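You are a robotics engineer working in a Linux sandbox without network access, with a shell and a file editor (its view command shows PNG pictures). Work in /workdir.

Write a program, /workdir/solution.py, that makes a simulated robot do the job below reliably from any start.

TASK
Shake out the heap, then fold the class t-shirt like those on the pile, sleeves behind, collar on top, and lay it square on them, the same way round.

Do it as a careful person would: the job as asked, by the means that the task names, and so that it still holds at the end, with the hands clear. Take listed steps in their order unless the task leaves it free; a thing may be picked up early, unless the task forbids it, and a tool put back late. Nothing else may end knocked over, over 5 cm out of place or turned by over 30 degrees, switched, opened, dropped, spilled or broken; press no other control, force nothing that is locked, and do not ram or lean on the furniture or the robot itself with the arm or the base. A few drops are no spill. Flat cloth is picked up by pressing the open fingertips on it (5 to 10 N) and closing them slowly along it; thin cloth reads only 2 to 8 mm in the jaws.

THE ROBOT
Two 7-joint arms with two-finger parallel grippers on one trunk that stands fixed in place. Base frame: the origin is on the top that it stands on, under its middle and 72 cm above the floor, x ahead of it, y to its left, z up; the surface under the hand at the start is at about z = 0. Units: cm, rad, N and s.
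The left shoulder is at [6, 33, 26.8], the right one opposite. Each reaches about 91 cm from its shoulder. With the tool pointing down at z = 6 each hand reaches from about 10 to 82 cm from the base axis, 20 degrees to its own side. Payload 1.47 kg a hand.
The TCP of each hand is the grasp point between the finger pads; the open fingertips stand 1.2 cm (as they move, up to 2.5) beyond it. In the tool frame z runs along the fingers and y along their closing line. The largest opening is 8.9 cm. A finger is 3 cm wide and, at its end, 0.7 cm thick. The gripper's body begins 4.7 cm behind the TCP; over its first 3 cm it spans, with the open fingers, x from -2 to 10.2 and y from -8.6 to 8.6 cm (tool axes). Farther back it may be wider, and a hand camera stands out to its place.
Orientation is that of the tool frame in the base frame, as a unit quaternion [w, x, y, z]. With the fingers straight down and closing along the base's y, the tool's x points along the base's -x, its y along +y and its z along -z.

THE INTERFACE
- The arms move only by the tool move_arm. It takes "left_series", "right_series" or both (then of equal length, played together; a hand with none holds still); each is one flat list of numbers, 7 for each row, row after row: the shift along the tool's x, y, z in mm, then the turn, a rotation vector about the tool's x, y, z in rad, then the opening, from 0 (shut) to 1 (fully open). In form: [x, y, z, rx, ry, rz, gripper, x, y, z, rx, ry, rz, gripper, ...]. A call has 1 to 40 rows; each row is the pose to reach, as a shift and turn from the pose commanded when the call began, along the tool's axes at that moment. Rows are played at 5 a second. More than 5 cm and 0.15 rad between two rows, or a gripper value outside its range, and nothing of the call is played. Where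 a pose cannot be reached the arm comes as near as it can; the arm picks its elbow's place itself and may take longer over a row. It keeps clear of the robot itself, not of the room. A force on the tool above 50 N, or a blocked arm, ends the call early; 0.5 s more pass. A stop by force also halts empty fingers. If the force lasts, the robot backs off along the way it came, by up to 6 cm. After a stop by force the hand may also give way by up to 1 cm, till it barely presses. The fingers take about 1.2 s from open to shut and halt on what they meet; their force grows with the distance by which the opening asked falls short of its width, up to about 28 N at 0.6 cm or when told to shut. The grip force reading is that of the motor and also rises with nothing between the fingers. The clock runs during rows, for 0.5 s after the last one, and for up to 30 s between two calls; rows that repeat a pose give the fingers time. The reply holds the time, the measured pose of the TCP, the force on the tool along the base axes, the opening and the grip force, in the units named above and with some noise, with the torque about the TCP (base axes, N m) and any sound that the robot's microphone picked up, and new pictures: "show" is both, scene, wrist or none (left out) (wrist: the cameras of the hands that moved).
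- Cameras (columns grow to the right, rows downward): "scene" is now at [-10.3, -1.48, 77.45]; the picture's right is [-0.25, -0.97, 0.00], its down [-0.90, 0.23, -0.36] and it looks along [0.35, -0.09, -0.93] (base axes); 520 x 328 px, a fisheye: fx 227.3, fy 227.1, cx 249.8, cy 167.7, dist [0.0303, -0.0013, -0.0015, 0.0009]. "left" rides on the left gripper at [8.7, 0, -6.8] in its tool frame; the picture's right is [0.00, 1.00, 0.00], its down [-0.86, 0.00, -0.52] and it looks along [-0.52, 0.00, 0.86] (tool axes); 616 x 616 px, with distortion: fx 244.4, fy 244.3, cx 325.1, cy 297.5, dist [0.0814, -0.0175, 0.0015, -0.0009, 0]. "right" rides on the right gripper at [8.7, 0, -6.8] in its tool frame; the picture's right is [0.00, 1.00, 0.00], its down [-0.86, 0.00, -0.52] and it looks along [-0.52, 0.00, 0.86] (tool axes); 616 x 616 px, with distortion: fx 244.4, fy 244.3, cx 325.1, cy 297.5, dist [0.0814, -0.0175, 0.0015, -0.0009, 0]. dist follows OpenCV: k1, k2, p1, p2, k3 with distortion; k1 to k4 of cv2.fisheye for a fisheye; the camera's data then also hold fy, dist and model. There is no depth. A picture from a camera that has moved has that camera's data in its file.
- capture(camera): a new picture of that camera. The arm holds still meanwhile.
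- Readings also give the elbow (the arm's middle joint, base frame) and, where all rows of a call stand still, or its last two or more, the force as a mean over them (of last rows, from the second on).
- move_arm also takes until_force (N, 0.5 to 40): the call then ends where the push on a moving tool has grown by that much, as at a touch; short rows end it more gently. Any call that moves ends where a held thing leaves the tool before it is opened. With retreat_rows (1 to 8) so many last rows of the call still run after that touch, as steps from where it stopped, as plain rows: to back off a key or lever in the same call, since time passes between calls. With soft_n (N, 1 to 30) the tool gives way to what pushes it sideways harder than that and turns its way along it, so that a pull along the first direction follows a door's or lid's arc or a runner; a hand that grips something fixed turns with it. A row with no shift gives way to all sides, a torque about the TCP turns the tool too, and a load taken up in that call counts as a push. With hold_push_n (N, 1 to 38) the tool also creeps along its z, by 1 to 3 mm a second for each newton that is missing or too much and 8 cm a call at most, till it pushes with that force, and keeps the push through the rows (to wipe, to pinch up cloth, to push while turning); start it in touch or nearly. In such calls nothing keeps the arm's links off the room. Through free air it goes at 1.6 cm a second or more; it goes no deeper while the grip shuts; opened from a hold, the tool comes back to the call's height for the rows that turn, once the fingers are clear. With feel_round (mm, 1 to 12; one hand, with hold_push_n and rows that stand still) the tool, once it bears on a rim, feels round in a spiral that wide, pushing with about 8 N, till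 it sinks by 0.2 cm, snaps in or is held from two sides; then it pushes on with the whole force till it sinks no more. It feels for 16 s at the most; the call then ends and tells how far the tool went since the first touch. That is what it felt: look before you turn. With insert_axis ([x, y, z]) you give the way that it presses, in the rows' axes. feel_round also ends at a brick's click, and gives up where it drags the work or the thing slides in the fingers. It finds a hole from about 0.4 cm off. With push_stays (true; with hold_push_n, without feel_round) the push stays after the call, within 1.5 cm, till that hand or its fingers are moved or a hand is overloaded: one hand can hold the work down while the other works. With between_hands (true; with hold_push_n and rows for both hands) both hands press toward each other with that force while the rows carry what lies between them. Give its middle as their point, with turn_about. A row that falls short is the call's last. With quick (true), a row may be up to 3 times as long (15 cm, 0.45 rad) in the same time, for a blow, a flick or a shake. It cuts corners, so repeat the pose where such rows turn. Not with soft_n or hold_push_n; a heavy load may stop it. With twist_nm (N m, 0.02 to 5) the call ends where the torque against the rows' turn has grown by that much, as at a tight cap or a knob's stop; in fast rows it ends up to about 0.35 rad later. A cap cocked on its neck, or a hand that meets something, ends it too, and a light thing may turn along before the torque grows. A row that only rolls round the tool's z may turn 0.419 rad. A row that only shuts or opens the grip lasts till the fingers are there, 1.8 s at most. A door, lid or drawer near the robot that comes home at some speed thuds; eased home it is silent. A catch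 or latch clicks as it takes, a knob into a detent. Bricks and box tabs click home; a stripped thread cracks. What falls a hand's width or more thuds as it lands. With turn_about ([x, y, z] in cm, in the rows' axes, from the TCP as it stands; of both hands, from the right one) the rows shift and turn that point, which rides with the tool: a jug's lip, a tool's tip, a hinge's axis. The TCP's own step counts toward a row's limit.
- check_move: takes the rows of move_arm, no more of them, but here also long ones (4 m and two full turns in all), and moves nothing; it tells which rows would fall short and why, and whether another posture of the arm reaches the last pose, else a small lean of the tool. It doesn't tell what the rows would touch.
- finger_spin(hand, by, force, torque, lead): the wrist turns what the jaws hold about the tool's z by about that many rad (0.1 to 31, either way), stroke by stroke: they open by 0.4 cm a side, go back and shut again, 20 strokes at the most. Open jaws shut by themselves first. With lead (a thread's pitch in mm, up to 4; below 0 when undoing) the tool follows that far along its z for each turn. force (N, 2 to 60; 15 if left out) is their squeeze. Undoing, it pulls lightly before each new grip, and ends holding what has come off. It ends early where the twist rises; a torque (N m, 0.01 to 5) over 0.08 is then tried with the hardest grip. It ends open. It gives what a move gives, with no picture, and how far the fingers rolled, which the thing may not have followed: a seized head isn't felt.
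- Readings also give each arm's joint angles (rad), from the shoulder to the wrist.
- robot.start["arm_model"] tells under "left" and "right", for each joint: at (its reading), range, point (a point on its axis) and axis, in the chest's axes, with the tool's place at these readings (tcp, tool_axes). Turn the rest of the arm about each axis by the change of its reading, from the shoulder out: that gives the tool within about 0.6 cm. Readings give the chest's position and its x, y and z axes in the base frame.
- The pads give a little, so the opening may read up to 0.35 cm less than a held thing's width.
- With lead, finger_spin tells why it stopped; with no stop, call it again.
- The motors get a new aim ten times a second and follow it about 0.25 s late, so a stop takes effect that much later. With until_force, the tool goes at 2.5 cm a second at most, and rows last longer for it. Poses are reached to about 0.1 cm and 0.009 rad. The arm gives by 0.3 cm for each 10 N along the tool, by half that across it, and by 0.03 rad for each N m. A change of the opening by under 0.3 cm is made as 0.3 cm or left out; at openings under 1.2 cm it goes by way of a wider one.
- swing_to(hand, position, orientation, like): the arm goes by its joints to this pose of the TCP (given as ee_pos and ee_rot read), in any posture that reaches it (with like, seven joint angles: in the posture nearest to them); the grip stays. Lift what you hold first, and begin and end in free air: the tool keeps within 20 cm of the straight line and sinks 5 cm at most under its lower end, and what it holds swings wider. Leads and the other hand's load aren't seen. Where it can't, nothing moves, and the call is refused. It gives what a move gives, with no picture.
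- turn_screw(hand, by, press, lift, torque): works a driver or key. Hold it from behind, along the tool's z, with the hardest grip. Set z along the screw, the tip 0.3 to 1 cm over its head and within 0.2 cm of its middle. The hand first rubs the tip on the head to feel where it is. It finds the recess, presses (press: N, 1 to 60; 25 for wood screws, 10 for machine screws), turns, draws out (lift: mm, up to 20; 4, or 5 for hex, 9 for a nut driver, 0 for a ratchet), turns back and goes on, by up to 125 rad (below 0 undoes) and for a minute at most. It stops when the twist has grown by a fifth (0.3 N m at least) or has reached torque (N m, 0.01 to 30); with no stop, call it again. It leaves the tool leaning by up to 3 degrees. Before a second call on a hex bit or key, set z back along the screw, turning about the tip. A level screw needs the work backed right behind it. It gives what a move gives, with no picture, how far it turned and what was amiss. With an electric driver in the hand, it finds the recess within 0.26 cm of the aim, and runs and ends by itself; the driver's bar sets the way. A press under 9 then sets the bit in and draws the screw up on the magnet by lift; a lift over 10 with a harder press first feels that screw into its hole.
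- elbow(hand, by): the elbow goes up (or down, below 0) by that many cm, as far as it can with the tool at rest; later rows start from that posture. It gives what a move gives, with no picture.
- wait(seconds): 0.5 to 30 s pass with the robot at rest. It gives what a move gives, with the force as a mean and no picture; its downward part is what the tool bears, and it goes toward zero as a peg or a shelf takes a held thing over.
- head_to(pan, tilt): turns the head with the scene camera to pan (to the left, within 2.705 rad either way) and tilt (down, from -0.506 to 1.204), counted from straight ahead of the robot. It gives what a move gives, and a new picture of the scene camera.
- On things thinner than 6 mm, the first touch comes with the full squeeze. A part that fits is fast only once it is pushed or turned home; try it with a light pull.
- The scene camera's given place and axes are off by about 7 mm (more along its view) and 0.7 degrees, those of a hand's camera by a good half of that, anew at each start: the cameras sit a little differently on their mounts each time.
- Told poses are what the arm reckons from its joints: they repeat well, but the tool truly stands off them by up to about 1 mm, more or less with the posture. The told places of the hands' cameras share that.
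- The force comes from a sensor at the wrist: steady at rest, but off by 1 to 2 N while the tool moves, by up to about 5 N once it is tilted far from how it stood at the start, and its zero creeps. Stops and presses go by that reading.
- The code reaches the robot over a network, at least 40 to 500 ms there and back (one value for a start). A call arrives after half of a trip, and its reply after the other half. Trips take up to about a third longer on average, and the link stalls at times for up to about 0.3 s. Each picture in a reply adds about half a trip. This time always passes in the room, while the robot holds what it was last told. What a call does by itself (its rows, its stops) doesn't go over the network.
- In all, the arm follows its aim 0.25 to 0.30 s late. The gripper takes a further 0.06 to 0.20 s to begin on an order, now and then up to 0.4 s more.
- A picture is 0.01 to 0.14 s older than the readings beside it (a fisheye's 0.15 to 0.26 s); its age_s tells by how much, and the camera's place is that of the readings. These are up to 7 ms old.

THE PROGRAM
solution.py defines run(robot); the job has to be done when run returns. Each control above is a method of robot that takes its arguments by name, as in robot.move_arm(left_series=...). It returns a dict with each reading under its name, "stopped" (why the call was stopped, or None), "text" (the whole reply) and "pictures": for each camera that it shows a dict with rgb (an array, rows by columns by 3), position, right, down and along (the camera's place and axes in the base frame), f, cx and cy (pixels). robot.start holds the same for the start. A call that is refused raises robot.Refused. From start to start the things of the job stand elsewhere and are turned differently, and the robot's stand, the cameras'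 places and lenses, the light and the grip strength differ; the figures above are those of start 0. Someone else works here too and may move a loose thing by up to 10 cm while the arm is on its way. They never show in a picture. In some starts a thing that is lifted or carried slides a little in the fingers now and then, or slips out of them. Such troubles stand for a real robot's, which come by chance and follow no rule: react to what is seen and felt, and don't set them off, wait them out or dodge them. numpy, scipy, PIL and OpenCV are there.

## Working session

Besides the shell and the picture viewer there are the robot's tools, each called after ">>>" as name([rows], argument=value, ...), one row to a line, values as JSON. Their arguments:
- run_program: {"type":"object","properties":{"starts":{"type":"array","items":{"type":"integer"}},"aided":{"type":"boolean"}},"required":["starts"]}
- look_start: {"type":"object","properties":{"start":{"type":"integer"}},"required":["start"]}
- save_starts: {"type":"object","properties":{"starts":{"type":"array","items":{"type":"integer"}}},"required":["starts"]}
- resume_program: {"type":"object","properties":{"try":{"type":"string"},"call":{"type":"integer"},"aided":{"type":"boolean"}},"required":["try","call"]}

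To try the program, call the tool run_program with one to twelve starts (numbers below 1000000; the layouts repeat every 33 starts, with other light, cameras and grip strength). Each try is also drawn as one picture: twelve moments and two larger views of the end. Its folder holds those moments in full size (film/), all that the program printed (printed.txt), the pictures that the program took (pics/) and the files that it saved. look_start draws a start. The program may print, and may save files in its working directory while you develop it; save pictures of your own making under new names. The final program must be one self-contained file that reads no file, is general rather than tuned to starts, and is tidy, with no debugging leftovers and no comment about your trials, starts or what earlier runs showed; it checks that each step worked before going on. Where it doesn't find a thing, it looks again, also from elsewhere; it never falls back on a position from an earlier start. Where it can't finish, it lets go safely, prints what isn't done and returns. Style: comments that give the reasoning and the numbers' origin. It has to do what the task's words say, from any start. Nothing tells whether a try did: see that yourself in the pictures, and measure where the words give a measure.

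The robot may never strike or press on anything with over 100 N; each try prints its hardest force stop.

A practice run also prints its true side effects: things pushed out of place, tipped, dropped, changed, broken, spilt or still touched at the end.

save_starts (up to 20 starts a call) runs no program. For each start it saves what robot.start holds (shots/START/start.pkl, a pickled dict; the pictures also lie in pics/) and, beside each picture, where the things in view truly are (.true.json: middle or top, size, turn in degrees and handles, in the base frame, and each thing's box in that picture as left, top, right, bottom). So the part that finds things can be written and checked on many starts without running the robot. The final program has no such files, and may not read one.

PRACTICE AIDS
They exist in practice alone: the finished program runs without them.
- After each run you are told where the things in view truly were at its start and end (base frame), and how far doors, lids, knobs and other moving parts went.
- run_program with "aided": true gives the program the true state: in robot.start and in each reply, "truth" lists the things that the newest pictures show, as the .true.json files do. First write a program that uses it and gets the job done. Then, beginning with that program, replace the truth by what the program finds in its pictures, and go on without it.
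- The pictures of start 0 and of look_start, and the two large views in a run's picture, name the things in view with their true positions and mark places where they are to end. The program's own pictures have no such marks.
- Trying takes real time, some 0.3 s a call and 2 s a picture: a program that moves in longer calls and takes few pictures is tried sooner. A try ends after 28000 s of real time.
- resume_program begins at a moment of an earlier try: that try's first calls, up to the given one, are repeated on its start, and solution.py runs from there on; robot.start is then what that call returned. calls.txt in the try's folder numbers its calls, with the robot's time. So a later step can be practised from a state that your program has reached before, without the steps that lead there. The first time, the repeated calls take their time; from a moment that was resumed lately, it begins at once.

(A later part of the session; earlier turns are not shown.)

```bash
cd /workdir && cat src/e_eyes.py src/f_open.py src/g_lay.py
```

```text
# ---------------------------------------------------------------- looking about

class Pile:
    """The top of the pile; its frame lies in the middle and heads toward the collar."""

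    def __init__(self, frame, length, width, height):
        self.frame, self.length, self.width, self.height = frame, length, width, height

    def balls(self):
        spots = [(a * (self.length / 2 - 3), b * (self.width / 2 - 3), self.height / 2)
                 for a in np.linspace(-1, 1, 4) for b in np.linspace(-1, 1, 4)]
        return np.c_[self.frame.place(spots), np.full(len(spots), self.height / 2 + 2.5)]


class Eyes(Hands):
    def __init__(self, robot):
        super().__init__(robot)
        self.pile = None

    def in_the_way(self, *hands):
        """The mast below the head, the arms' pedestals and these arms, with 1.5 cm for the model's error."""
        arms = [self.balls(h)[0 if h in hands else -3:] + [0, 0, 0, 1.5] for h in HANDS]
        return np.concatenate(arms + [MAST_BALLS[MAST_BALLS[:, 2] < 58]])

    def look_round(self):
        """Three pictures with the head bent down as far as it goes cover the whole table."""
        pans = (2.2, 0.0, -2.2) if self.now["head pan, tilt"][0] > 0 else (-2.2, 0.0, 2.2)
        pictures = {pan: self.call("head_to", pan=pan, tilt=1.2)["pictures"]["scene"] for pan in pans}
        return [(pictures[pan], self.in_the_way(*HANDS)) for pan in (0.0, -2.2, 2.2)]

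    def cloth_on_table(self, sights):
        """The points of every piece of cloth that the head's pictures show on the table."""
        view = View(sights, (0, 0), height=3.0, half=84.0, cell=0.5)
        return [view.grid.xy[piece] for piece in view.pieces(self.room.table.inside(view.grid.xy) > -4)]

    def viewpoint(self, points, hands, level=0.0):
        """The hand, and its pose, whose camera shows most of points; and the share that it shows."""
        points, middle, best = at_height(points, level), points.mean(0), (-np.inf, None, None, 0.0)
        shifts = np.r_[[[0, 0]], 7 * along(QUARTERS), 14 * along(QUARTERS + np.pi / 4), 21 * along(QUARTERS)]
        places = np.array([[*(middle + shift - 3 * along(turn)), z + level, turn]
                           for shift in shifts for z in (26, 36) for turn in np.arange(8) * np.pi / 4])
        eyes = places[:, :3] + at_height(8.7 * along(places[:, 3]), 6.8)
        rays = points - eyes[:, None]
        ahead = np.sum(rays[..., :2] * along(places[:, 3])[:, None], -1) / -rays[..., 2]
        aside = np.sum(rays[..., :2] * left_of(along(places[:, 3]))[:, None], -1) / -rays[..., 2]
        in_field = (ahead < 0.34) & (ahead > -0.66) & (np.abs(aside) < 0.9)  # tangents of the field above the fingers
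        slant = np.hypot(ahead, aside).mean(1)
        blocks = self.in_the_way(*self.holding)
        for hand in hands:
            now = self.pose(hand)
            ways, turns = {hand: places[:, :3]}, {hand: self.facing(hand, places[:, :3], places[:, 3])}
            for other in self.holding - {hand}:
                pose = self.pose(other)
                ways[other], turns[other] = np.tile(pose.p, (len(places), 1)), np.full(len(places), pose.turn)
            cost = (0.15 * slant + 0.002 * places[:, 2] + 0.01 * np.abs(turns[hand] - now.turn)
                    + 0.0005 * np.linalg.norm(places[:, :3] - now.p, axis=1))
            usable = np.flatnonzero(self.room.for_arms(ways, turns) > 1.5)
            for k in usable[np.argsort(cost[usable] - in_field[usable].mean(1))][:25]:
                share = np.mean(in_field[k] & ~behind(eyes[k], points, blocks))
                if share - cost[k] > best[0]:
                    best = (share - cost[k], hand, Pose(places[k, :3], turns[hand][k], opening=PINCH_SPAN), share)
        return best[1:]

    def photograph(self, hand, pose):
        self.travel(**{hand: pose})
        return self.picture(hand)

    def look(self, expected, level=0.5, whole=True):
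        """The shirt from above, near the expected points, as a View with its mask and points."""
        sights, wanted, middle = [], expected, expected.mean(0)
        for _ in range(3):
            hand, pose, share = self.viewpoint(wanted, [h for h in HANDS if h not in self.holding])
            if share < 0.3 and (sights or not hand):
                break
            pic = self.photograph(hand, pose)
            sights.append((pic, np.concatenate([self.in_the_way(OTHER[hand]), self.pile.balls()])))
            view = View(sights, middle, level, half=40.0)
            pieces = view.pieces(self.room.table.inside(view.grid.xy) > -8)
            if not pieces:
                raise Setback("the shirt is not where it was expected")
            nearness = np.exp(-np.sum((view.grid.xy - middle) ** 2, -1) / 400)
            view.mask = max(pieces, key=lambda piece: nearness[piece].sum())
            view.points = view.grid.xy[view.mask]
            # Where the cloth runs out of the picture, another one is taken.
            beyond = (ndimage.distance_transform_edt(~view.mask) < 3) & ~view.seen
            if not whole or view.area(beyond) < 2:
                break
            wanted = view.grid.xy[(ndimage.distance_transform_edt(~beyond) < 16) & ~view.seen][::40]
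        if not sights:
            raise Setback("no hand can be brought over the shirt")
        return view

    def measure_pile(self, points):
        """Two pictures a hand's width apart: the top lies at the height where they agree."""
        for _ in range(3):
            middle = points.mean(0)
            ring = middle + 14 * along(np.arange(12) * np.pi / 6)
            hand, pose, _ = self.viewpoint(ring, HANDS, level=3.0)
            if not hand:
                return None
            first = self.photograph(hand, pose)
            steps = [pose.shifted(at_height(9 * along(a), 0)) for a in pose.turn + QUARTERS[1::2]]
            second = self.photograph(hand, self.choose([{hand: [step]} for step in steps])[0][hand][0])
            spots = Grid(middle, 7.0, 0.2).xy

            def agreement(z):
                a, b = (log_colours(pic, at_height(spots, z))[0].reshape(-1, 3) for pic in (first, second))
                return np.corrcoef((a - a.mean(0)).ravel(), (b - b.mean(0)).ravel())[0, 1]

            height = max(np.arange(1, 16, 0.1), key=agreement)
            view = View([(first, ())], middle, height)
            pieces = view.pieces()
            if not pieces:
                return None
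            mask = min(pieces, key=lambda piece: np.linalg.norm(view.grid.xy[piece].mean(0) - middle))
            points = view.grid.xy[mask]
            centre, angle, length, width = box(points)
            picture = view.orange() & mask
            if np.linalg.norm(centre - middle) < 5 and view.seen[ndimage.binary_dilation(mask, iterations=2)].all():
                if view.area(hull(mask)) < 0.88 * length * width or view.area(picture) < 8:
                    return None
                # The print is on the chest, so it lies toward the fold and away from the collar.
                if (view.grid.xy[picture].mean(0) - centre) @ along(angle) > 0:
                    angle += np.pi
                return Pile(Frame(centre, wrap(angle)), length, width, height)
        return None


# ---------------------------------------------------------------- opening the shirt out

# Ways as (ahead, height) in a frame: what hangs is laid down behind hands that sink as fast as they advance.
DRAW = np.array([(-2.0, 50.0), (30.0, 15.0)])  # 50 cm: from a sleeve's tip to the far corner of the hem
SPREAD = np.array([(-2.0, 39.0), (25.0, 8.0)])  # 36 cm: from the sleeves' tips down to the hem
SPAN, HEM = 41.0, 27.0  # between pinches at the sleeves' tips, and at the hem's corners
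INSET = 1.6  # a pinch lies this far inside the cloth's edge
SIDES = {"left": 1, "right": -1}


def patch(back, front, half):
    """Points over a rectangle in a frame."""
    return np.array([(a, b) for a in np.linspace(back, front, 7) for b in np.linspace(-half, half, 7)])


def beside(way, aside):
    return np.array([(ahead, aside, z) for ahead, z in way])


def pair(way, half, side, turns):
    """A stage of both hands abreast, the left one on the given side; turns count from facing each other."""
    return [{h: (beside(way, s * side * half), turn - s * side * np.pi / 2) for (h, s), turn in zip(SIDES.items(), both)}
            for both in turns]


IN_OR_OUT = [(a, b) for a in (0, np.pi) for b in (0, np.pi)]
ANY_WAY = [(a, b) for a in QUARTERS for b in QUARTERS]


class Opener(Eyes):
    def find_zone(self):
        """The middle of the widest free part of the table that both hands can work on."""
        grid = Grid((0, 0), 70, 2.0)
        free = self.room.for_cloth(grid.xy) > 0
        for hand in HANDS:
            p = at_height(grid.xy, 10)
            turn = bearing(hand, p)
            free &= self.room.for_arms({hand: p}, {hand: turn}) > -5
        return grid.xy[np.unravel_index(np.argmax(ndimage.distance_transform_edt(free)), free.shape)]

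    def plan_opening(self):
        self.zone = self.find_zone()
        plans = []
        for side in (1, -1):
            stages = [pair(np.linspace(*SPREAD, 3), SPAN / 2, side, [(0, 0), (np.pi / 2, -np.pi / 2), (-np.pi / 2, np.pi / 2)]),
                      pair([(0, TOUCH)], HEM / 2, side, IN_OR_OUT)]
            cloth = np.r_[patch(-3, 14, 15), patch(14, 28, 22)]
            plans.append((*self.room.best_frame(cloth, stages, self.zone, 20, enough=4.0), side))
        frame, _, side = max(plans, key=lambda plan: plan[1])
        self.spreading = frame, side
        self.drawing = {}
        for hand, s in SIDES.items():
            # Best drawn toward the side where the hand will be when the shirt is spread.
            toward = frame.angle + s * side * np.pi / 2
            stages = [[{hand: (beside(np.linspace(*DRAW, 3), 0), turn)} for turn in QUARTERS],
                      [{hand: (beside(DRAW[[1, 1]], 0), turn), OTHER[hand]: (beside([(-6, TOUCH), (1, TOUCH)], 0), other)}
                       for turn in QUARTERS[::2] for other in QUARTERS[1::2]]]
            self.drawing[hand] = self.room.best_frame(patch(-9, 32, 8), stages, self.zone, 20, enough=4.0,
                                                      cost=lambda frames: np.abs(wrap(frames.angle - toward)))[0]

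    def grips(self, hand, tip, outward, inset=INSET):
        """Poses that pinch a corner, each with a cost: the jaws take it best closing along the way out."""
        p = at_height(tip - inset * outward, TOUCH)
        turns = heading(outward) + np.arange(8) * np.pi / 4
        return [(Pose(p, self.facing(hand, p, turn)), 1.2 * np.cos(turn - heading(outward)) ** 2) for turn in turns]

    def take_corner(self, corners, inset=INSET, span=PINCH_SPAN):
        """Pinches one of the corners, the first if there is room, with a free hand; returns that hand."""
        options, costs = [], []
        for hand in set(HANDS) - self.holding:
            for rank, (tip, outward) in enumerate(corners):
                for pose, cost in self.grips(hand, tip, outward, inset):
                    options.append({hand: [pose]})
                    costs.append(cost + 0.5 * rank)
        option, room = self.choose(options, costs)
        if room < -1:
            raise Setback("no hand has room at the shirt's corner")
        ((hand, (pose,)),) = option.items()
        self.pinch({hand: pose}, span)
        return hand

    def take_corners(self, first, second):
        """Pinches two corners at once; False where there is no room for that."""
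        options, costs = [], []
        for one, other in ((first, second), (second, first)):
            for left, left_cost in self.grips("left", *one):
                for right, right_cost in self.grips("right", *other):
                    options.append({"left": [left], "right": [right]})
                    costs.append(left_cost + right_cost)
        option, room = self.choose(options, costs)
        if room > 0:
            self.pinch({h: way[0] for h, way in option.items()})
        return room > 0

    def draw_out(self, hand):
        """Shakes the hanging shirt and lays it out lengthwise; what hung lowest is a true corner."""
        frame = self.drawing[hand]
        way = frame.place(beside(np.linspace(*DRAW, 4), 0))
        turns = [self.facing(hand, way.mean(0), frame.angle + turn) for turn in np.arange(8) * np.pi / 4]
        # With its camera away from the far end, the hand leaves most room for the other one.
        costs = [0.5 * (1 - np.cos(turn - frame.angle)) for turn in turns]
        poses = self.choose([{hand: [Pose(p, turn) for p in way]} for turn in turns], costs)[0][hand]
        self.travel(height=DRAW[0, 1] + 6, **{hand: poses[0].shifted(2 * UP)})
        self.shake(along(frame.angle))
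        self.move(**{hand: poses})
        view = self.look(frame.place(patch(-12, 10, 9)), whole=False)
        return farthest(view.points[frame.local(view.points)[:, 0] < 15], way[-1])

    @staticmethod
    def swing(start, goal):
        """Poses of two hands with cloth between them: they rise first, and their distance changes evenly."""
        spans = [(poses["left"].p - poses["right"].p)[:2] for poses in (start, goal)]
        ways = {h: [] for h in HANDS}
        for risen, t in ((0.5, 0), (0.8, 0.25), (1, 0.5), (1, 0.75), (1, 1)):
            angle = heading(spans[0]) + t * wrap(heading(spans[1]) - heading(spans[0]))
            half = np.interp(t, [0, 1], np.linalg.norm(spans, axis=1)) / 2
            poses = {h: start[h].toward(goal[h], t) for h in HANDS}
            middle = (poses["left"].p + poses["right"].p)[:2] / 2
            for h, s in SIDES.items():
                z = start[h].toward(goal[h], risen).p[2]
                ways[h].append(poses[h].but(p=at_height(middle + s * half * along(angle), z)))
        return ways

    def abreast(self, frame, side, half, ahead, z, turns):
        return {h: Pose(frame.place([ahead, s * side * half, z]), turns[h]) for h, s in SIDES.items()}

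    def spread(self):
        """Stretches the shirt between the hands, shakes it and lays it down; returns where they let go."""
        frame, side = self.spreading
        now = {h: self.pose(h) for h in HANDS}
        apart = min(np.linalg.norm((now["left"].p - now["right"].p)[:2]), SPAN - 7)
        options = []
        for both in ANY_WAY:
            turns = {h: self.facing(h, frame.place([12, s * side * SPAN / 2]), frame.angle + turn)
                     for (h, s), turn in zip(SIDES.items(), both)}
            ways = self.swing(now, self.abreast(frame, side, apart / 2, SPREAD[0, 0] + 4, SPREAD[0, 1] + 4, turns))
            for ahead, z in SPREAD:
                for h, pose in self.abreast(frame, side, SPAN / 2, ahead, z, turns).items():
                    ways[h].append(pose)
            options.append(ways)
        costs = [0.3 * sum(abs(ways[h][-1].turn - now[h].turn) for h in HANDS) for ways in options]
        ways, room = self.choose(options, costs)
        if room < -2:
            raise Setback("there is no room to lift the shirt with both hands")
        turns = {h: ways[h][-1].turn for h in HANDS}
        self.move(**{h: ways[h][:-2] for h in HANDS})
        # A pull of 4 N tells that the cloth is taut, and is well below what tears it out of a pinch.
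        self.move(**self.abreast(frame, side, SPAN / 2, SPREAD[0, 0] + 4, SPREAD[0, 1] + 4, turns), until_force=4)
        half = np.linalg.norm(self.pose("left").p - self.pose("right").p) / 2 - 1.5 * bool(self.now["stopped"])
        self.move(**self.abreast(frame, side, half, SPREAD[0, 0] + 4, SPREAD[0, 1] + 4, turns))
        self.shake(along(frame.angle))
        lay = [self.abreast(frame, side, half, ahead, z, turns) for ahead, z in SPREAD]
        self.move(**{h: [poses[h] for poses in lay] for h in HANDS})
        self.let_go(*HANDS)
        return [lay[-1][h].p[:2] for h in HANDS]

    @staticmethod
    def find_hem(points, frame):
        """The two corners of a straight edge of the hem's length at the frame's near end, or None."""
        corners = [corner(points, along(frame.angle + s * 0.75 * np.pi))[0] for s in (1, -1)]
        edge = Frame(np.mean(corners, 0), heading(corners[0] - corners[1]) - np.pi / 2)
        local, length = edge.local(points), np.linalg.norm(corners[0] - corners[1])
        if not HEM - 4 < length < HEM + 6 or abs(wrap(edge.angle - frame.angle)) > 0.5:
            return None
        outline = [local[np.abs(local[:, 1] - b) < 1, 0].min(initial=9) for b in np.linspace(-0.42, 0.42, 9) * length]
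        body = local[(local[:, 0] > 2) & (local[:, 0] < 6), 1]
        if np.abs(outline).max() > 3 or len(body) == 0 or np.ptp(body) > length + 7:
            return None
        return edge, length

    def open_out(self, points):
        """From any heap to a shirt whose hem lies straight; returns the view of it and the hem."""
        view = self.look(points, level=2.0)
        middle, angle, _, _ = box(view.points)
        ends = [corner(view.points, along(angle + turn)) for turn in QUARTERS[[0, 2, 1, 3]]]
        hand = self.take_corner(ends, inset=2.5, span=4.0)
        self.take_corner([self.draw_out(hand)])
        frame, _ = self.spreading
        for _ in range(3):
            held = self.spread()
            view = self.look(frame.place(patch(-5, 28, 21)))
            hem = self.find_hem(view.points, frame)
            if hem:
                return view, hem
            # Held by a sleeve and the far corner of the hem, the shirt trails its other sleeve,
            # which lies nearer to the hem's corner: so the far end and that tip are the two sleeves.
            tip = corner(view.points, -along(frame.angle))
            end = max(held, key=lambda place: np.linalg.norm(place - tip[0]))
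            near = view.points[np.linalg.norm(view.points - end, axis=1) < 10]
            if not len(near) or not self.take_corners(tip, farthest(near, view.points.mean(0))):
                self.take_corner([self.draw_out(self.take_corner([tip]))])
        raise Setback("the hem does not come out straight")


# ---------------------------------------------------------------- laying it flat

class Layer(Opener):
    def survey(self):
        """Draws the arms in, then finds the table and the pile; returns the points of the heap."""
        self.play(self.rows_through({h: self.route(h, self.pose(h), self.parked(h), 46) for h in HANDS}), quick=True)
        for hand in HANDS:
            self.call("elbow", hand=hand, by=20)
        sights = self.look_round()
        self.room = Room(Table(sights))
        pieces = self.cloth_on_table(sights)
        pieces.sort(key=lambda points: -len(points) / np.prod(box(points)[2:]))
        for k, points in enumerate(pieces):
            self.pile = self.measure_pile(points)
            if self.pile:
                self.room.pile = self.pile.frame.origin
                return max(pieces[:k] + pieces[k + 1:], key=len)
        raise Setback("no pile")

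    def lay_by_hem(self, view, hem, plans, way):
        """Lifts the shirt by the corners of its hem, shakes it and lays it down on its print."""
        edge, length = hem
        face_up = view.area(view.orange() & view.mask) > 2
        half = length / 2 - 1.9
        options, sides = [], []
        for side in (1, -1):
            # The face that lay below comes to look back from the hem; the face that looks ahead is laid below.
            laid = side if face_up else -side
            frame = plans[laid]
            for both in IN_OR_OUT:
                turns, ends = {}, {}
                for (h, s), turn in zip(SIDES.items(), both):
                    turns[h] = self.facing(h, edge.place([INSET, s * side * half]), edge.angle + turn - s * side * np.pi / 2)
                    ends[h] = turns[h] + wrap(frame.angle - edge.angle + np.pi * (side != laid))
                start = self.abreast(edge, side, half, INSET, TOUCH, turns)
                ways = self.swing(start, self.abreast(frame, laid, half, way[0][0] + 4, way[0][1] + 5, ends))
                for ahead, z in way:
                    for h, pose in self.abreast(frame, laid, half, ahead, z, ends).items():
                        ways[h].append(pose)
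                options.append({h: [start[h]] + ways[h] for h in HANDS})
                sides.append(laid)
        ways, room = self.choose(options)
        if room < -2:
            raise Setback("there is no room to lift the shirt by its hem")
        frame = plans[sides[[option is ways for option in options].index(True)]]
        self.pinch({h: ways[h][0] for h in HANDS})
        self.move(**{h: ways[h][1:-len(way)] for h in HANDS})
        self.shake(along(frame.angle))
        self.move(**{h: ways[h][-len(way):] for h in HANDS})
        return frame
```

```bash
cd /workdir && cat dev/dbg.py dev/e9.py dev/mock.py dev/vs.py dev/top.py
```

```text
# ---- development only
import time, pickle
_T0 = time.time(); _N = [0]
def LOG(*a):
    open('log.txt', 'a').write(' '.join(str(x) for x in a) + '\n')
def F(a, k=1): return ','.join(f'{v:.{k}f}' for v in np.ravel(a))
_call = Arms.call
def _logged(self, name, **kw):
    l = _call(self, name, **kw); _N[0] += 1
    import sys
    fr = sys._getframe(1); names = []
    while fr and len(names) < 2:
        if fr.f_code.co_name not in ('go', 'play', 'call'): names.append(fr.f_code.co_name)
        fr = fr.f_back
    LOG(f"{_N[0]} [{time.time()-_T0:.0f} t={l['t']:.1f}] {'<'.join(names)} " + ' '.join(f"{h[0].upper()} {F(l[h+'_ee_pos'])} w{l[h+'_grip_width']} F{l[h+'_wrist_force'][2]:.0f} q{F(l[h+'_joint angles'])}" for h in HANDS), (l.get('stopped') or '')[:150], ' '.join(x[:200] for x in l['text'].split('\n') if 'short' in x))
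    return l
Arms.call = _logged
def truth(r, tag=''):
    T = [t for t in r.get('truth', []) if 'teal' in t['name']]
    if not T: return None
    T = T[0]; LOG(f"   truth {tag} own {T['own_corners']} neck {T['neck']} open {T['lies_open']} top {T['top_z']}"); return T
def ident(robot):
    for s in range(36):
        d = pickle.load(open(f'/workdir/shots/{s}/start.pkl', 'rb'))
        if np.allclose(d['left_ee_pos'], robot.start['left_ee_pos'], atol=.1) and np.allclose(d['right_ee_pos'], robot.start['right_ee_pos'], atol=.1): return s
U = np.array([1, 1, 0]) / 2 ** .5; V = np.array([1, -1, 0]) / 2 ** .5
def uv(u, v, z): return U * u + V * v + UP * z
_V = [0]
def snap(view, tag, marks=(), half=32):
    c = view.colours; g = np.exp(c[..., 2]); im = np.clip(np.stack([g * np.exp(c[..., 1]), g, g * np.exp(c[..., 0])], -1) * 1.15, 0, 255).astype('u1')
    im[~view.seen] = 40
    if hasattr(view, 'mask'):
        im[view.mask & ~ndimage.binary_erosion(view.mask)] = (255, 255, 0); im[view.mask & view.orange()] = (0, 90, 255)
    im = np.ascontiguousarray(im)
    for m in marks:
        i = (np.asarray(m)[:2] - view.grid.corner) / view.grid.cell; cv2.circle(im, (int(i[1]), int(i[0])), 2, (0, 0, 255), -1)
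    n = im.shape[0] // 2; k = min(n, int(half / view.grid.cell)); im = im[n - k:n + k, n - k:n + k][::-1, ::-1]
    _V[0] += 1; cv2.imwrite(f'v{_V[0]:02d}_{tag}.png', im)
if 'Eyes' in globals():
    _look = Eyes.look
    def _looked(self, *a, **k):
        import sys
        view = _look(self, *a, **k); T = truth(self.robot.capture(camera='scene') if False else self.shot, 'look') if hasattr(self, 'shot') else None
        snap(view, f'{_N[0]}' + sys._getframe(1).f_code.co_name[:5], T['own_corners'] + [T['neck']] if T else ()); return view
    Eyes.look = _looked
    def _picture(self, camera):
        self.shot = self.robot.capture(camera=camera); _N[0] += 1; return self.shot['pictures'][camera]
    Arms.picture = _picture
    _choose = Hands.choose
    def _chosen(self, *a, **k):
        import sys
        o, r = _choose(self, *a, **k)
        if r < 2: LOG('   room', sys._getframe(1).f_code.co_name, round(float(r), 1))
        return o, r
    Hands.choose = _chosen
def guarded(f):
    def run(robot):
        import traceback
        try: f(robot)
        except Exception: LOG(traceback.format_exc())
    return run
if 'Hands' in globals():
    _travel = Hands.travel
    def _travelled(self, height=10.0, **goals):
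        try: _travel(self, height, **goals)
        except Setback as e:
            if 'no room' in str(e):
                LOG('   goals', {h: (F(q.p), F(q.turn)) for h, q in goals.items()})
                for rows in self.ways_to(goals, height):
                    m = self.margin(rows); k = m.argmin(); LOG('   way', F([m[0], m[-1], m[k]]), k, len(m), {h: (F(rows[h][k].p), F(rows[h][k].turn)) for h in HANDS})
            raise
    Hands.travel = _travelled

def _outline(pts, step=5):
    pts = np.array(pts, float); pts = np.r_[pts, pts[::-1] * [1, -1]]
    return np.concatenate([np.linspace(a, b, max(1, int(np.linalg.norm(b - a) / step)), endpoint=False) for a, b in zip(pts, np.roll(pts, -1, 0))])
def fold_over(j, start, end, across, lean=0.0, span=PINCH_SPAN):
    d = unit(end - start); L = np.linalg.norm(end - start); options = []
    for h in HANDS:
        for t in ((1, -1) if across else (0, 2)):
            turn = j.facing(h, start, heading(d) + t * np.pi / 2)
            options.append({h: [Pose(at_height(start + d * L * s, TOUCH + z), turn, lean=-d * lean * s) for s, z in ((0, 0), (.15, .28 * L), (.5, .45 * L), (.85, .28 * L), (1, .8))]})
    o, room = j.choose(options); ((h, way),) = o.items()
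    j.pinch({h: way[0]}, span); j.move(**{h: way[1:]}, step=3); j.let_go(h)
def carry(j, edge, length):
    p = edge.place([INSET, 0]); pile = j.pile; options = []
    for h in HANDS:
        for t in (1, -1):
            t0 = j.facing(h, p, edge.angle + t * np.pi / 2)
            up = [Pose(edge.place([a, 0, z]), t0) for a, z in ((INSET, TOUCH), (INSET + 3, 12), (length - 6, length + 1), (length - 4, length + 14))]
            t1 = j.facing(h, pile.frame.origin, pile.frame.angle + np.pi + t * np.pi / 2)
            top = pile.length / 2
            down = [Pose(pile.frame.place([a, 0, pile.height + z]), t1) for a, z in ((top, length + 6), (top, length + 1), (INSET - top, TOUCH + 1))]
            options.append({h: up + down})
    o, room = j.choose(options); ((h, way),) = o.items()
    j.pinch({h: way[0]}); j.move(**{h: way[1:4]}, show='scene')
    j.travel(height=38, **{h: way[4]}); j.call('head_to', pan=-2.4 if pile.frame.origin[0] < 0 else 0, tilt=1.2); j.move(**{h: way[5:]}, step=3, show='both'); j.let_go(h)
    hand, pose, _ = j.viewpoint(pile.frame.origin + 14 * along(np.arange(12) * np.pi / 6), HANDS, level=3.0)
    pic = j.photograph(hand, pose); snap(View([(pic, ())], pile.frame.origin, pile.height + 1.5, half=20, cell=.125), 'end'); LOG(j.shot.get('truth'))
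@guarded
def run(robot):
    j = Layer(robot); sid = ident(robot); V = {1: 2, 3: 3, 4: 2, 5: 3, 0: 2, 2: 3}.get(sid, (sid or 0) % 2); G = V < 2
    heap = j.survey(); p = j.pile
    LOG('pile', F(p.frame.origin), F(np.degrees(p.frame.angle)), F([p.length, p.width, p.height]), 'variant', V, [t for t in j.shot.get('truth', []) if 'fold' in t['name']][-1:])
    j.plan_opening()
    way = [(-2, 42), (25, 15), (7, 3.5)] if G else [(-2, 42), (38.5, 3.2)]; L = 23 if G else 40
    cloth = np.r_[_outline([(0, 4), (3, 15), (7, 23), (15, 20), (15, 15), (L, 15)]), patch(5, L - 3, 9)]
    plans = {}
    for side in (1, -1):
        ah = L - 2
        stages = [pair([way[0], np.mean(way[:2], 0)] + way[1:], HEM / 2, side, IN_OR_OUT)] + [[{h: (np.array(w), t)} for h in HANDS for t in QUARTERS] for s in (1, -1) for w in ([(7, s * 19.5, 2.7), (7, -s * 2, 3)], [(ah, s * 13.5, 2.7), (ah, s * 5.4, 3)])]
        plans[side], m = j.room.best_frame(cloth, stages, j.zone, 20, enough=5); LOG('final', side, F(plans[side].origin), F(np.degrees(wrap(plans[side].angle))), round(m, 1))
    LOG('zone', j.zone, 'spread', F(j.spreading[0].origin), F(np.degrees(wrap(j.spreading[0].angle))), j.spreading[1], 'draw', [(F(f.origin), F(np.degrees(wrap(f.angle)))) for f in j.drawing.values()])
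    j.call('head_to', pan=0 if j.zone[0] > 0 else -2.7, tilt=1.2)
    view, hem = j.open_out(heap)
    frame = j.lay_by_hem(view, hem, plans, way)
    if V == 2:
        P = {h: j.pose(h) for h in HANDS}
        for h in HANDS:
            d = unit(P[OTHER[h]].p - P[h].p)
            j.move(**{h: [P[h].shifted(d * 8 * s + UP * z) for s, z in ((.15, 3), (.5, 4), (.85, 3), (1, .5))]}, step=3); j.let_go(h); j.travel()
    else: j.let_go(*HANDS)
    area = frame.place(cloth); view = j.look(area)
    if V == 2: edge, width = Frame(frame.place([40, 0]), frame.angle + np.pi), 30
    else: edge, width = j.find_hem(view.points, Frame(frame.origin, frame.angle + np.pi))
    loc = edge.local(view.points); top = loc[:, 0].max(); LOG('laid', F(frame.local(edge.origin)), F(np.degrees(wrap(edge.angle - frame.angle - np.pi))), 'width', F(width), 'top', F(top), 'span', F([loc[:, 1].min(), loc[:, 1].max()]), 'area', view.area(view.mask))
    W = 9.2
    def corners():
        for s in (1, -1):
            b = width / 2 - INSET; fold_over(j, edge.place([2, s * b]), edge.place([2, s * (2 * W - b)]), across=V != 1)
        return j.look(area)
    def sleeves(view):
        for s in (1, -1):
            tip, out = corner(view.points, along(edge.angle + s * np.pi / 2)); a, b = edge.local(tip); a -= 2; b -= s * 2
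            fold_over(j, edge.place([a, b]), edge.place([a, s * 2 * W - b + s * 1.5]), across=V != 1)
        return j.look(area)
    if V == 0: sleeves(corners())
    elif V == 2: sleeves(view)
    else: sleeves(view); corners()
    if not G:
        fold_over(j, edge.place([INSET, 0]), edge.place([2 * (top - 22.5) - INSET - 1.5, 0]), True)
    view = j.look(area); loc = edge.local(view.points); a0 = np.percentile(loc[np.abs(loc[:, 1]) < 2, 0], .5)
    LOG('packet', F(box(view.points)[2:]))
    carry(j, Frame(edge.place([a0, 0]), edge.angle), top - a0)
import sys,pickle,os,json,re,glob,time
S=int(sys.argv[1]); os.makedirs(f'/tmp/mock{S}',exist_ok=True)
code=open('/workdir/solution.py').read(); os.chdir(f'/tmp/mock{S}'); os.system('rm -f *')
exec(code)
tabs=pickle.load(open('/workdir/dev/tabs.pkl','rb'))
famA=S in (0,2,7,11,14,28)
PF=Frame((29.5,-9.5),-2.2) if famA else Frame((-23,-8),-.8)
CL=[np.array([43,-38.] if famA else [20,2.])+along(np.arange(12)*np.pi/6)*[9,11]]
def inside(poly,xy):
    g=Grid((0,0),100,.25); im=np.zeros(g.xy.shape[:2],'u1'); cv2.fillPoly(im,[np.round((poly-g.corner)/.25)[:,::-1].astype('i4')],1); i=np.clip(((xy-g.corner)/.25).astype(int),0,799); return im[i[...,0],i[...,1]]>0
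class Rob:
    class Refused(Exception): pass
    def __init__(s):
        s.start=pickle.load(open(f'/workdir/shots/{S}/start.pkl','rb')); s.now=dict(s.start); s.a=Arms(s); s.turn={h:s.a.pose(h).turn for h in HANDS}; s.t0=time.process_time(); s.T=0
    def reply(s,dt): s.T+=dt; s.now=dict(s.now,t=s.T+time.process_time()-s.t0,stopped=None,text=''); return s.now
    def move_arm(s,show=None,quick=False,**k):
        s.a.now=s.now; s.now=dict(s.now)
        for h in HANDS:
            if h+'_series' not in k: continue
            rows=np.reshape(k[h+'_series'],(-1,7)); p,ax=s.a.measured(h); lim=3 if quick else 1
            d=np.diff(np.r_[np.zeros((1,7)),rows],axis=0); assert np.linalg.norm(d[:,:3],axis=1).max()<=50*lim and len(rows)<=40
            prev=Rotation.identity()
            for r in rows:
                R=Rotation.from_rotvec(r[3:6]); assert (prev.inv()*R).magnitude()<=.15*lim,(prev.inv()*R).magnitude(); prev=R
                A=ax@R.as_matrix(); s.turn[h]+=wrap(heading(A[:,0])-s.turn[h]); q=p+ax@r[:3]/10
                if abs(s.turn[h]-bearing(h,q))>3.05 and s.T>4: LOG('!! roll',h,s.turn[h]-bearing(h,q))
            x,y,z,w=Rotation.from_matrix(A).as_quat(); s.now[h+'_ee_pos']=list(q); s.now[h+'_ee_rot']=[w,x,y,z]; s.now[h+'_grip_width']=round(max(rows[-1,6]*8.9,.4),1)
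            s.now[h+'_joint angles']=[0]*6+[(s.turn[h]-bearing(h,q))*SIDES[h]]
        return s.reply(len(rows)*.2+.8)
    def elbow(s,**k): return s.reply(1)
    def wait(s,seconds): return s.reply(seconds)
    def head_to(s,**k): return s.reply(2)
    def capture(s,camera):
        s.a.now=s.now; p,ax=s.a.measured(camera); pic=dict(s.start['pictures'][camera]); pic.update(position=p+ax@[8.7,0,-6.8],right=ax@[0,1,0],down=ax@unit([-.86,0,-.52]),along=ax@unit([-.52,0,.86]),dist=[0]*5)
        v,u=np.mgrid[:616,:616]; rays=pic['along']+((u-pic['cx'])/pic['f'])[...,None]*pic['right']+((v-pic['cy'])/pic['fy'])[...,None]*pic['down']
        hit=lambda z:(pic['position']+rays*((z-pic['position'][2])/np.minimum(rays[...,2:],-.05)))[...,:2]
        im=np.zeros((616,616,3),'u1')+np.array([190,150,85],'u1'); im[inside(CL[0],hit(.5))]=(45,100,80)
        l=np.abs(PF.local(hit(6.3))); im[(l[...,0]<11.4)&(l[...,1]<9.4)]=(45,100,80); l=np.abs(PF.local(hit(6.3))+[5,0]); im[(l[...,0]<3)&(l[...,1]<4)]=(210,130,40)
        pic['rgb']=im; return dict(s.reply(.4),pictures={camera:pic})
def sym(p): p=np.array(p,float); return np.r_[p,p[::-1]*[1,-1]]
def tinit(self,v): self.__dict__.update(tabs[S])
Table.__init__=tinit
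Eyes.cloth_on_table=lambda self,s:[Grid(CL[0].mean(0),8,1).xy.reshape(-1,2)[::2],PF.place(patch(-11,11,9)).repeat(9,0)]
def hook(cls,name,f):
    o=getattr(cls,name)
    def g(self,*a,**k): f(self,*a,**k); return o(self,*a,**k)
    setattr(cls,name,g)
hook(Opener,'draw_out',lambda j,h:CL.__setitem__(0,j.drawing[h].place(sym([(-5,1),(5,7),(30,2)]))))
cnt=[0]
def sp(j):
    cnt[0]+=1; CL[0]=j.spreading[0].place(sym([(-1,15),(18,15),(24,22),(27,20)]) if cnt[0]>1 else np.array([(1,8),(22,22),(27,20),(27,-20),(22,-22)]))
hook(Opener,'spread',sp)
o=Layer.lay_by_hem
def lay(j,view,hem,plans,way,*a):
    f=o(j,view,hem,plans,way,*a); CL[0]=f.place(sym([(0,4),(3,15),(7,23),(15,20),(15,15),(23 if len(way)==3 else 40,15)])); return f
Layer.lay_by_hem=lay
ident=lambda r:S
run(Rob())
import sys,glob,cv2,numpy as np
# vs.py run size starts... : one row of top views for each start
run=sys.argv[1]; H=int(sys.argv[2]); rows=[]; N=1560//H
for s in sys.argv[3:]:
    s,*sl=s.split(':'); fs=sorted(glob.glob(f'runs/{run}_start{s}/v[0-9]*.png'))
    if sl: fs=fs[slice(*[int(x) if x else None for x in (sl+[''])[:2]])]
    for f in fs:
        im=cv2.resize(cv2.imread(f),(H,H),interpolation=cv2.INTER_AREA); cv2.putText(im,s+' '+f.split('/')[-1][4:-4],(2,11),0,.42,(255,255,255),1); rows.append(im)
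rows+=[rows[0]*0]*(-len(rows)%N)
cv2.imwrite('v/a.jpg',np.vstack([np.hstack(rows[i:i+N]) for i in range(0,len(rows),N)]),[cv2.IMWRITE_JPEG_QUALITY,90])
import sys,glob,json,cv2,numpy as np
exec(''.join(open(f).read() for f in sorted(glob.glob('src/[abc]_*.py'))))
def load(path):
    p=json.load(open(path[:-4]+'.json')); p['rgb']=cv2.imread(path)[...,::-1].copy()
    for k in ('position','right','down','along'): p[k]=np.array(p[k])
    return p
def top(path,half=24,H=390,z=.5):
    p=load(path); v=View([(p,())],p['position'][:2],z,half=45,cell=.5); ps=v.pieces()
    c=min((v.grid.xy[m].mean(0) for m in ps),key=lambda c:np.linalg.norm(c-p['position'][:2])) if ps else p['position'][:2]
    g=Grid(c,half,2*half/H); px,seen=project(p,at_height(g.xy,z)); px[~seen]=-5
    im=cv2.remap(p['rgb'],px[...,0].astype('f4'),px[...,1].astype('f4'),cv2.INTER_CUBIC)[:H,:H][::-1,::-1,::-1]
    im=np.clip((im/255.)**.8*290,0,255).astype('u1').copy(); cv2.putText(im,path.split('start')[1].replace('/pics/',' ')[:-4],(2,12),0,.45,(255,255,255),1); return im
if __name__=='__main__':
    half=float(sys.argv[1]); H=int(sys.argv[2]); N=1560//H; ims=[top(f,half,H) for f in sys.argv[3:]]; ims+=[ims[0]*0]*(-len(ims)%N)
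    cv2.imwrite('v/a.jpg',np.vstack([np.hstack(ims[i:i+N]) for i in range(0,len(ims),N)]),[cv2.IMWRITE_JPEG_QUALITY,90])
```

```bash
cd /workdir && ls runs | tail -14 && python3 dev/vs.py 009 260 10 12 13 15 && ls runs/009_start12 runs/009_start12/pics | head -60
```

```text
008_start6
008_start7
009_start1
009_start10
009_start12
009_start13
009_start14
009_start15
009_start3
009_start4
009_start5
009_start6
009_start8
009_start9
runs/009_start12:
calls.txt
film
film.png
log.txt
pics
printed.txt
solution.py
v01_19open_.png
v02_26draw_.png
v03_38open_.png
v04_46run.png
v05_56corne.png
v06_66sleev.png
v07_68run.png
v08_end.png

runs/009_start12/pics:
000_left.json
000_left.png
000_right.json
000_right.png
000_scene.json
000_scene.png
005_scene.json
005_scene.png
006_scene.json
006_scene.png
007_scene.json
007_scene.png
009_left.json
009_left.png
011_left.json
011_left.png
014_right.json
014_right.png
016_right.json
016_right.png
017_scene.json
017_scene.png
019_right.json
019_right.png
022_right.json
022_right.png
032_left.json
032_left.png
046_right.json
046_right.png
048_right.json
048_right.png
060_left.json
060_left.png
072_left.json
072_left.png
085_left.json
085_left.png
087_left.json
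087_left.png
091_scene.json
091_scene.png
```

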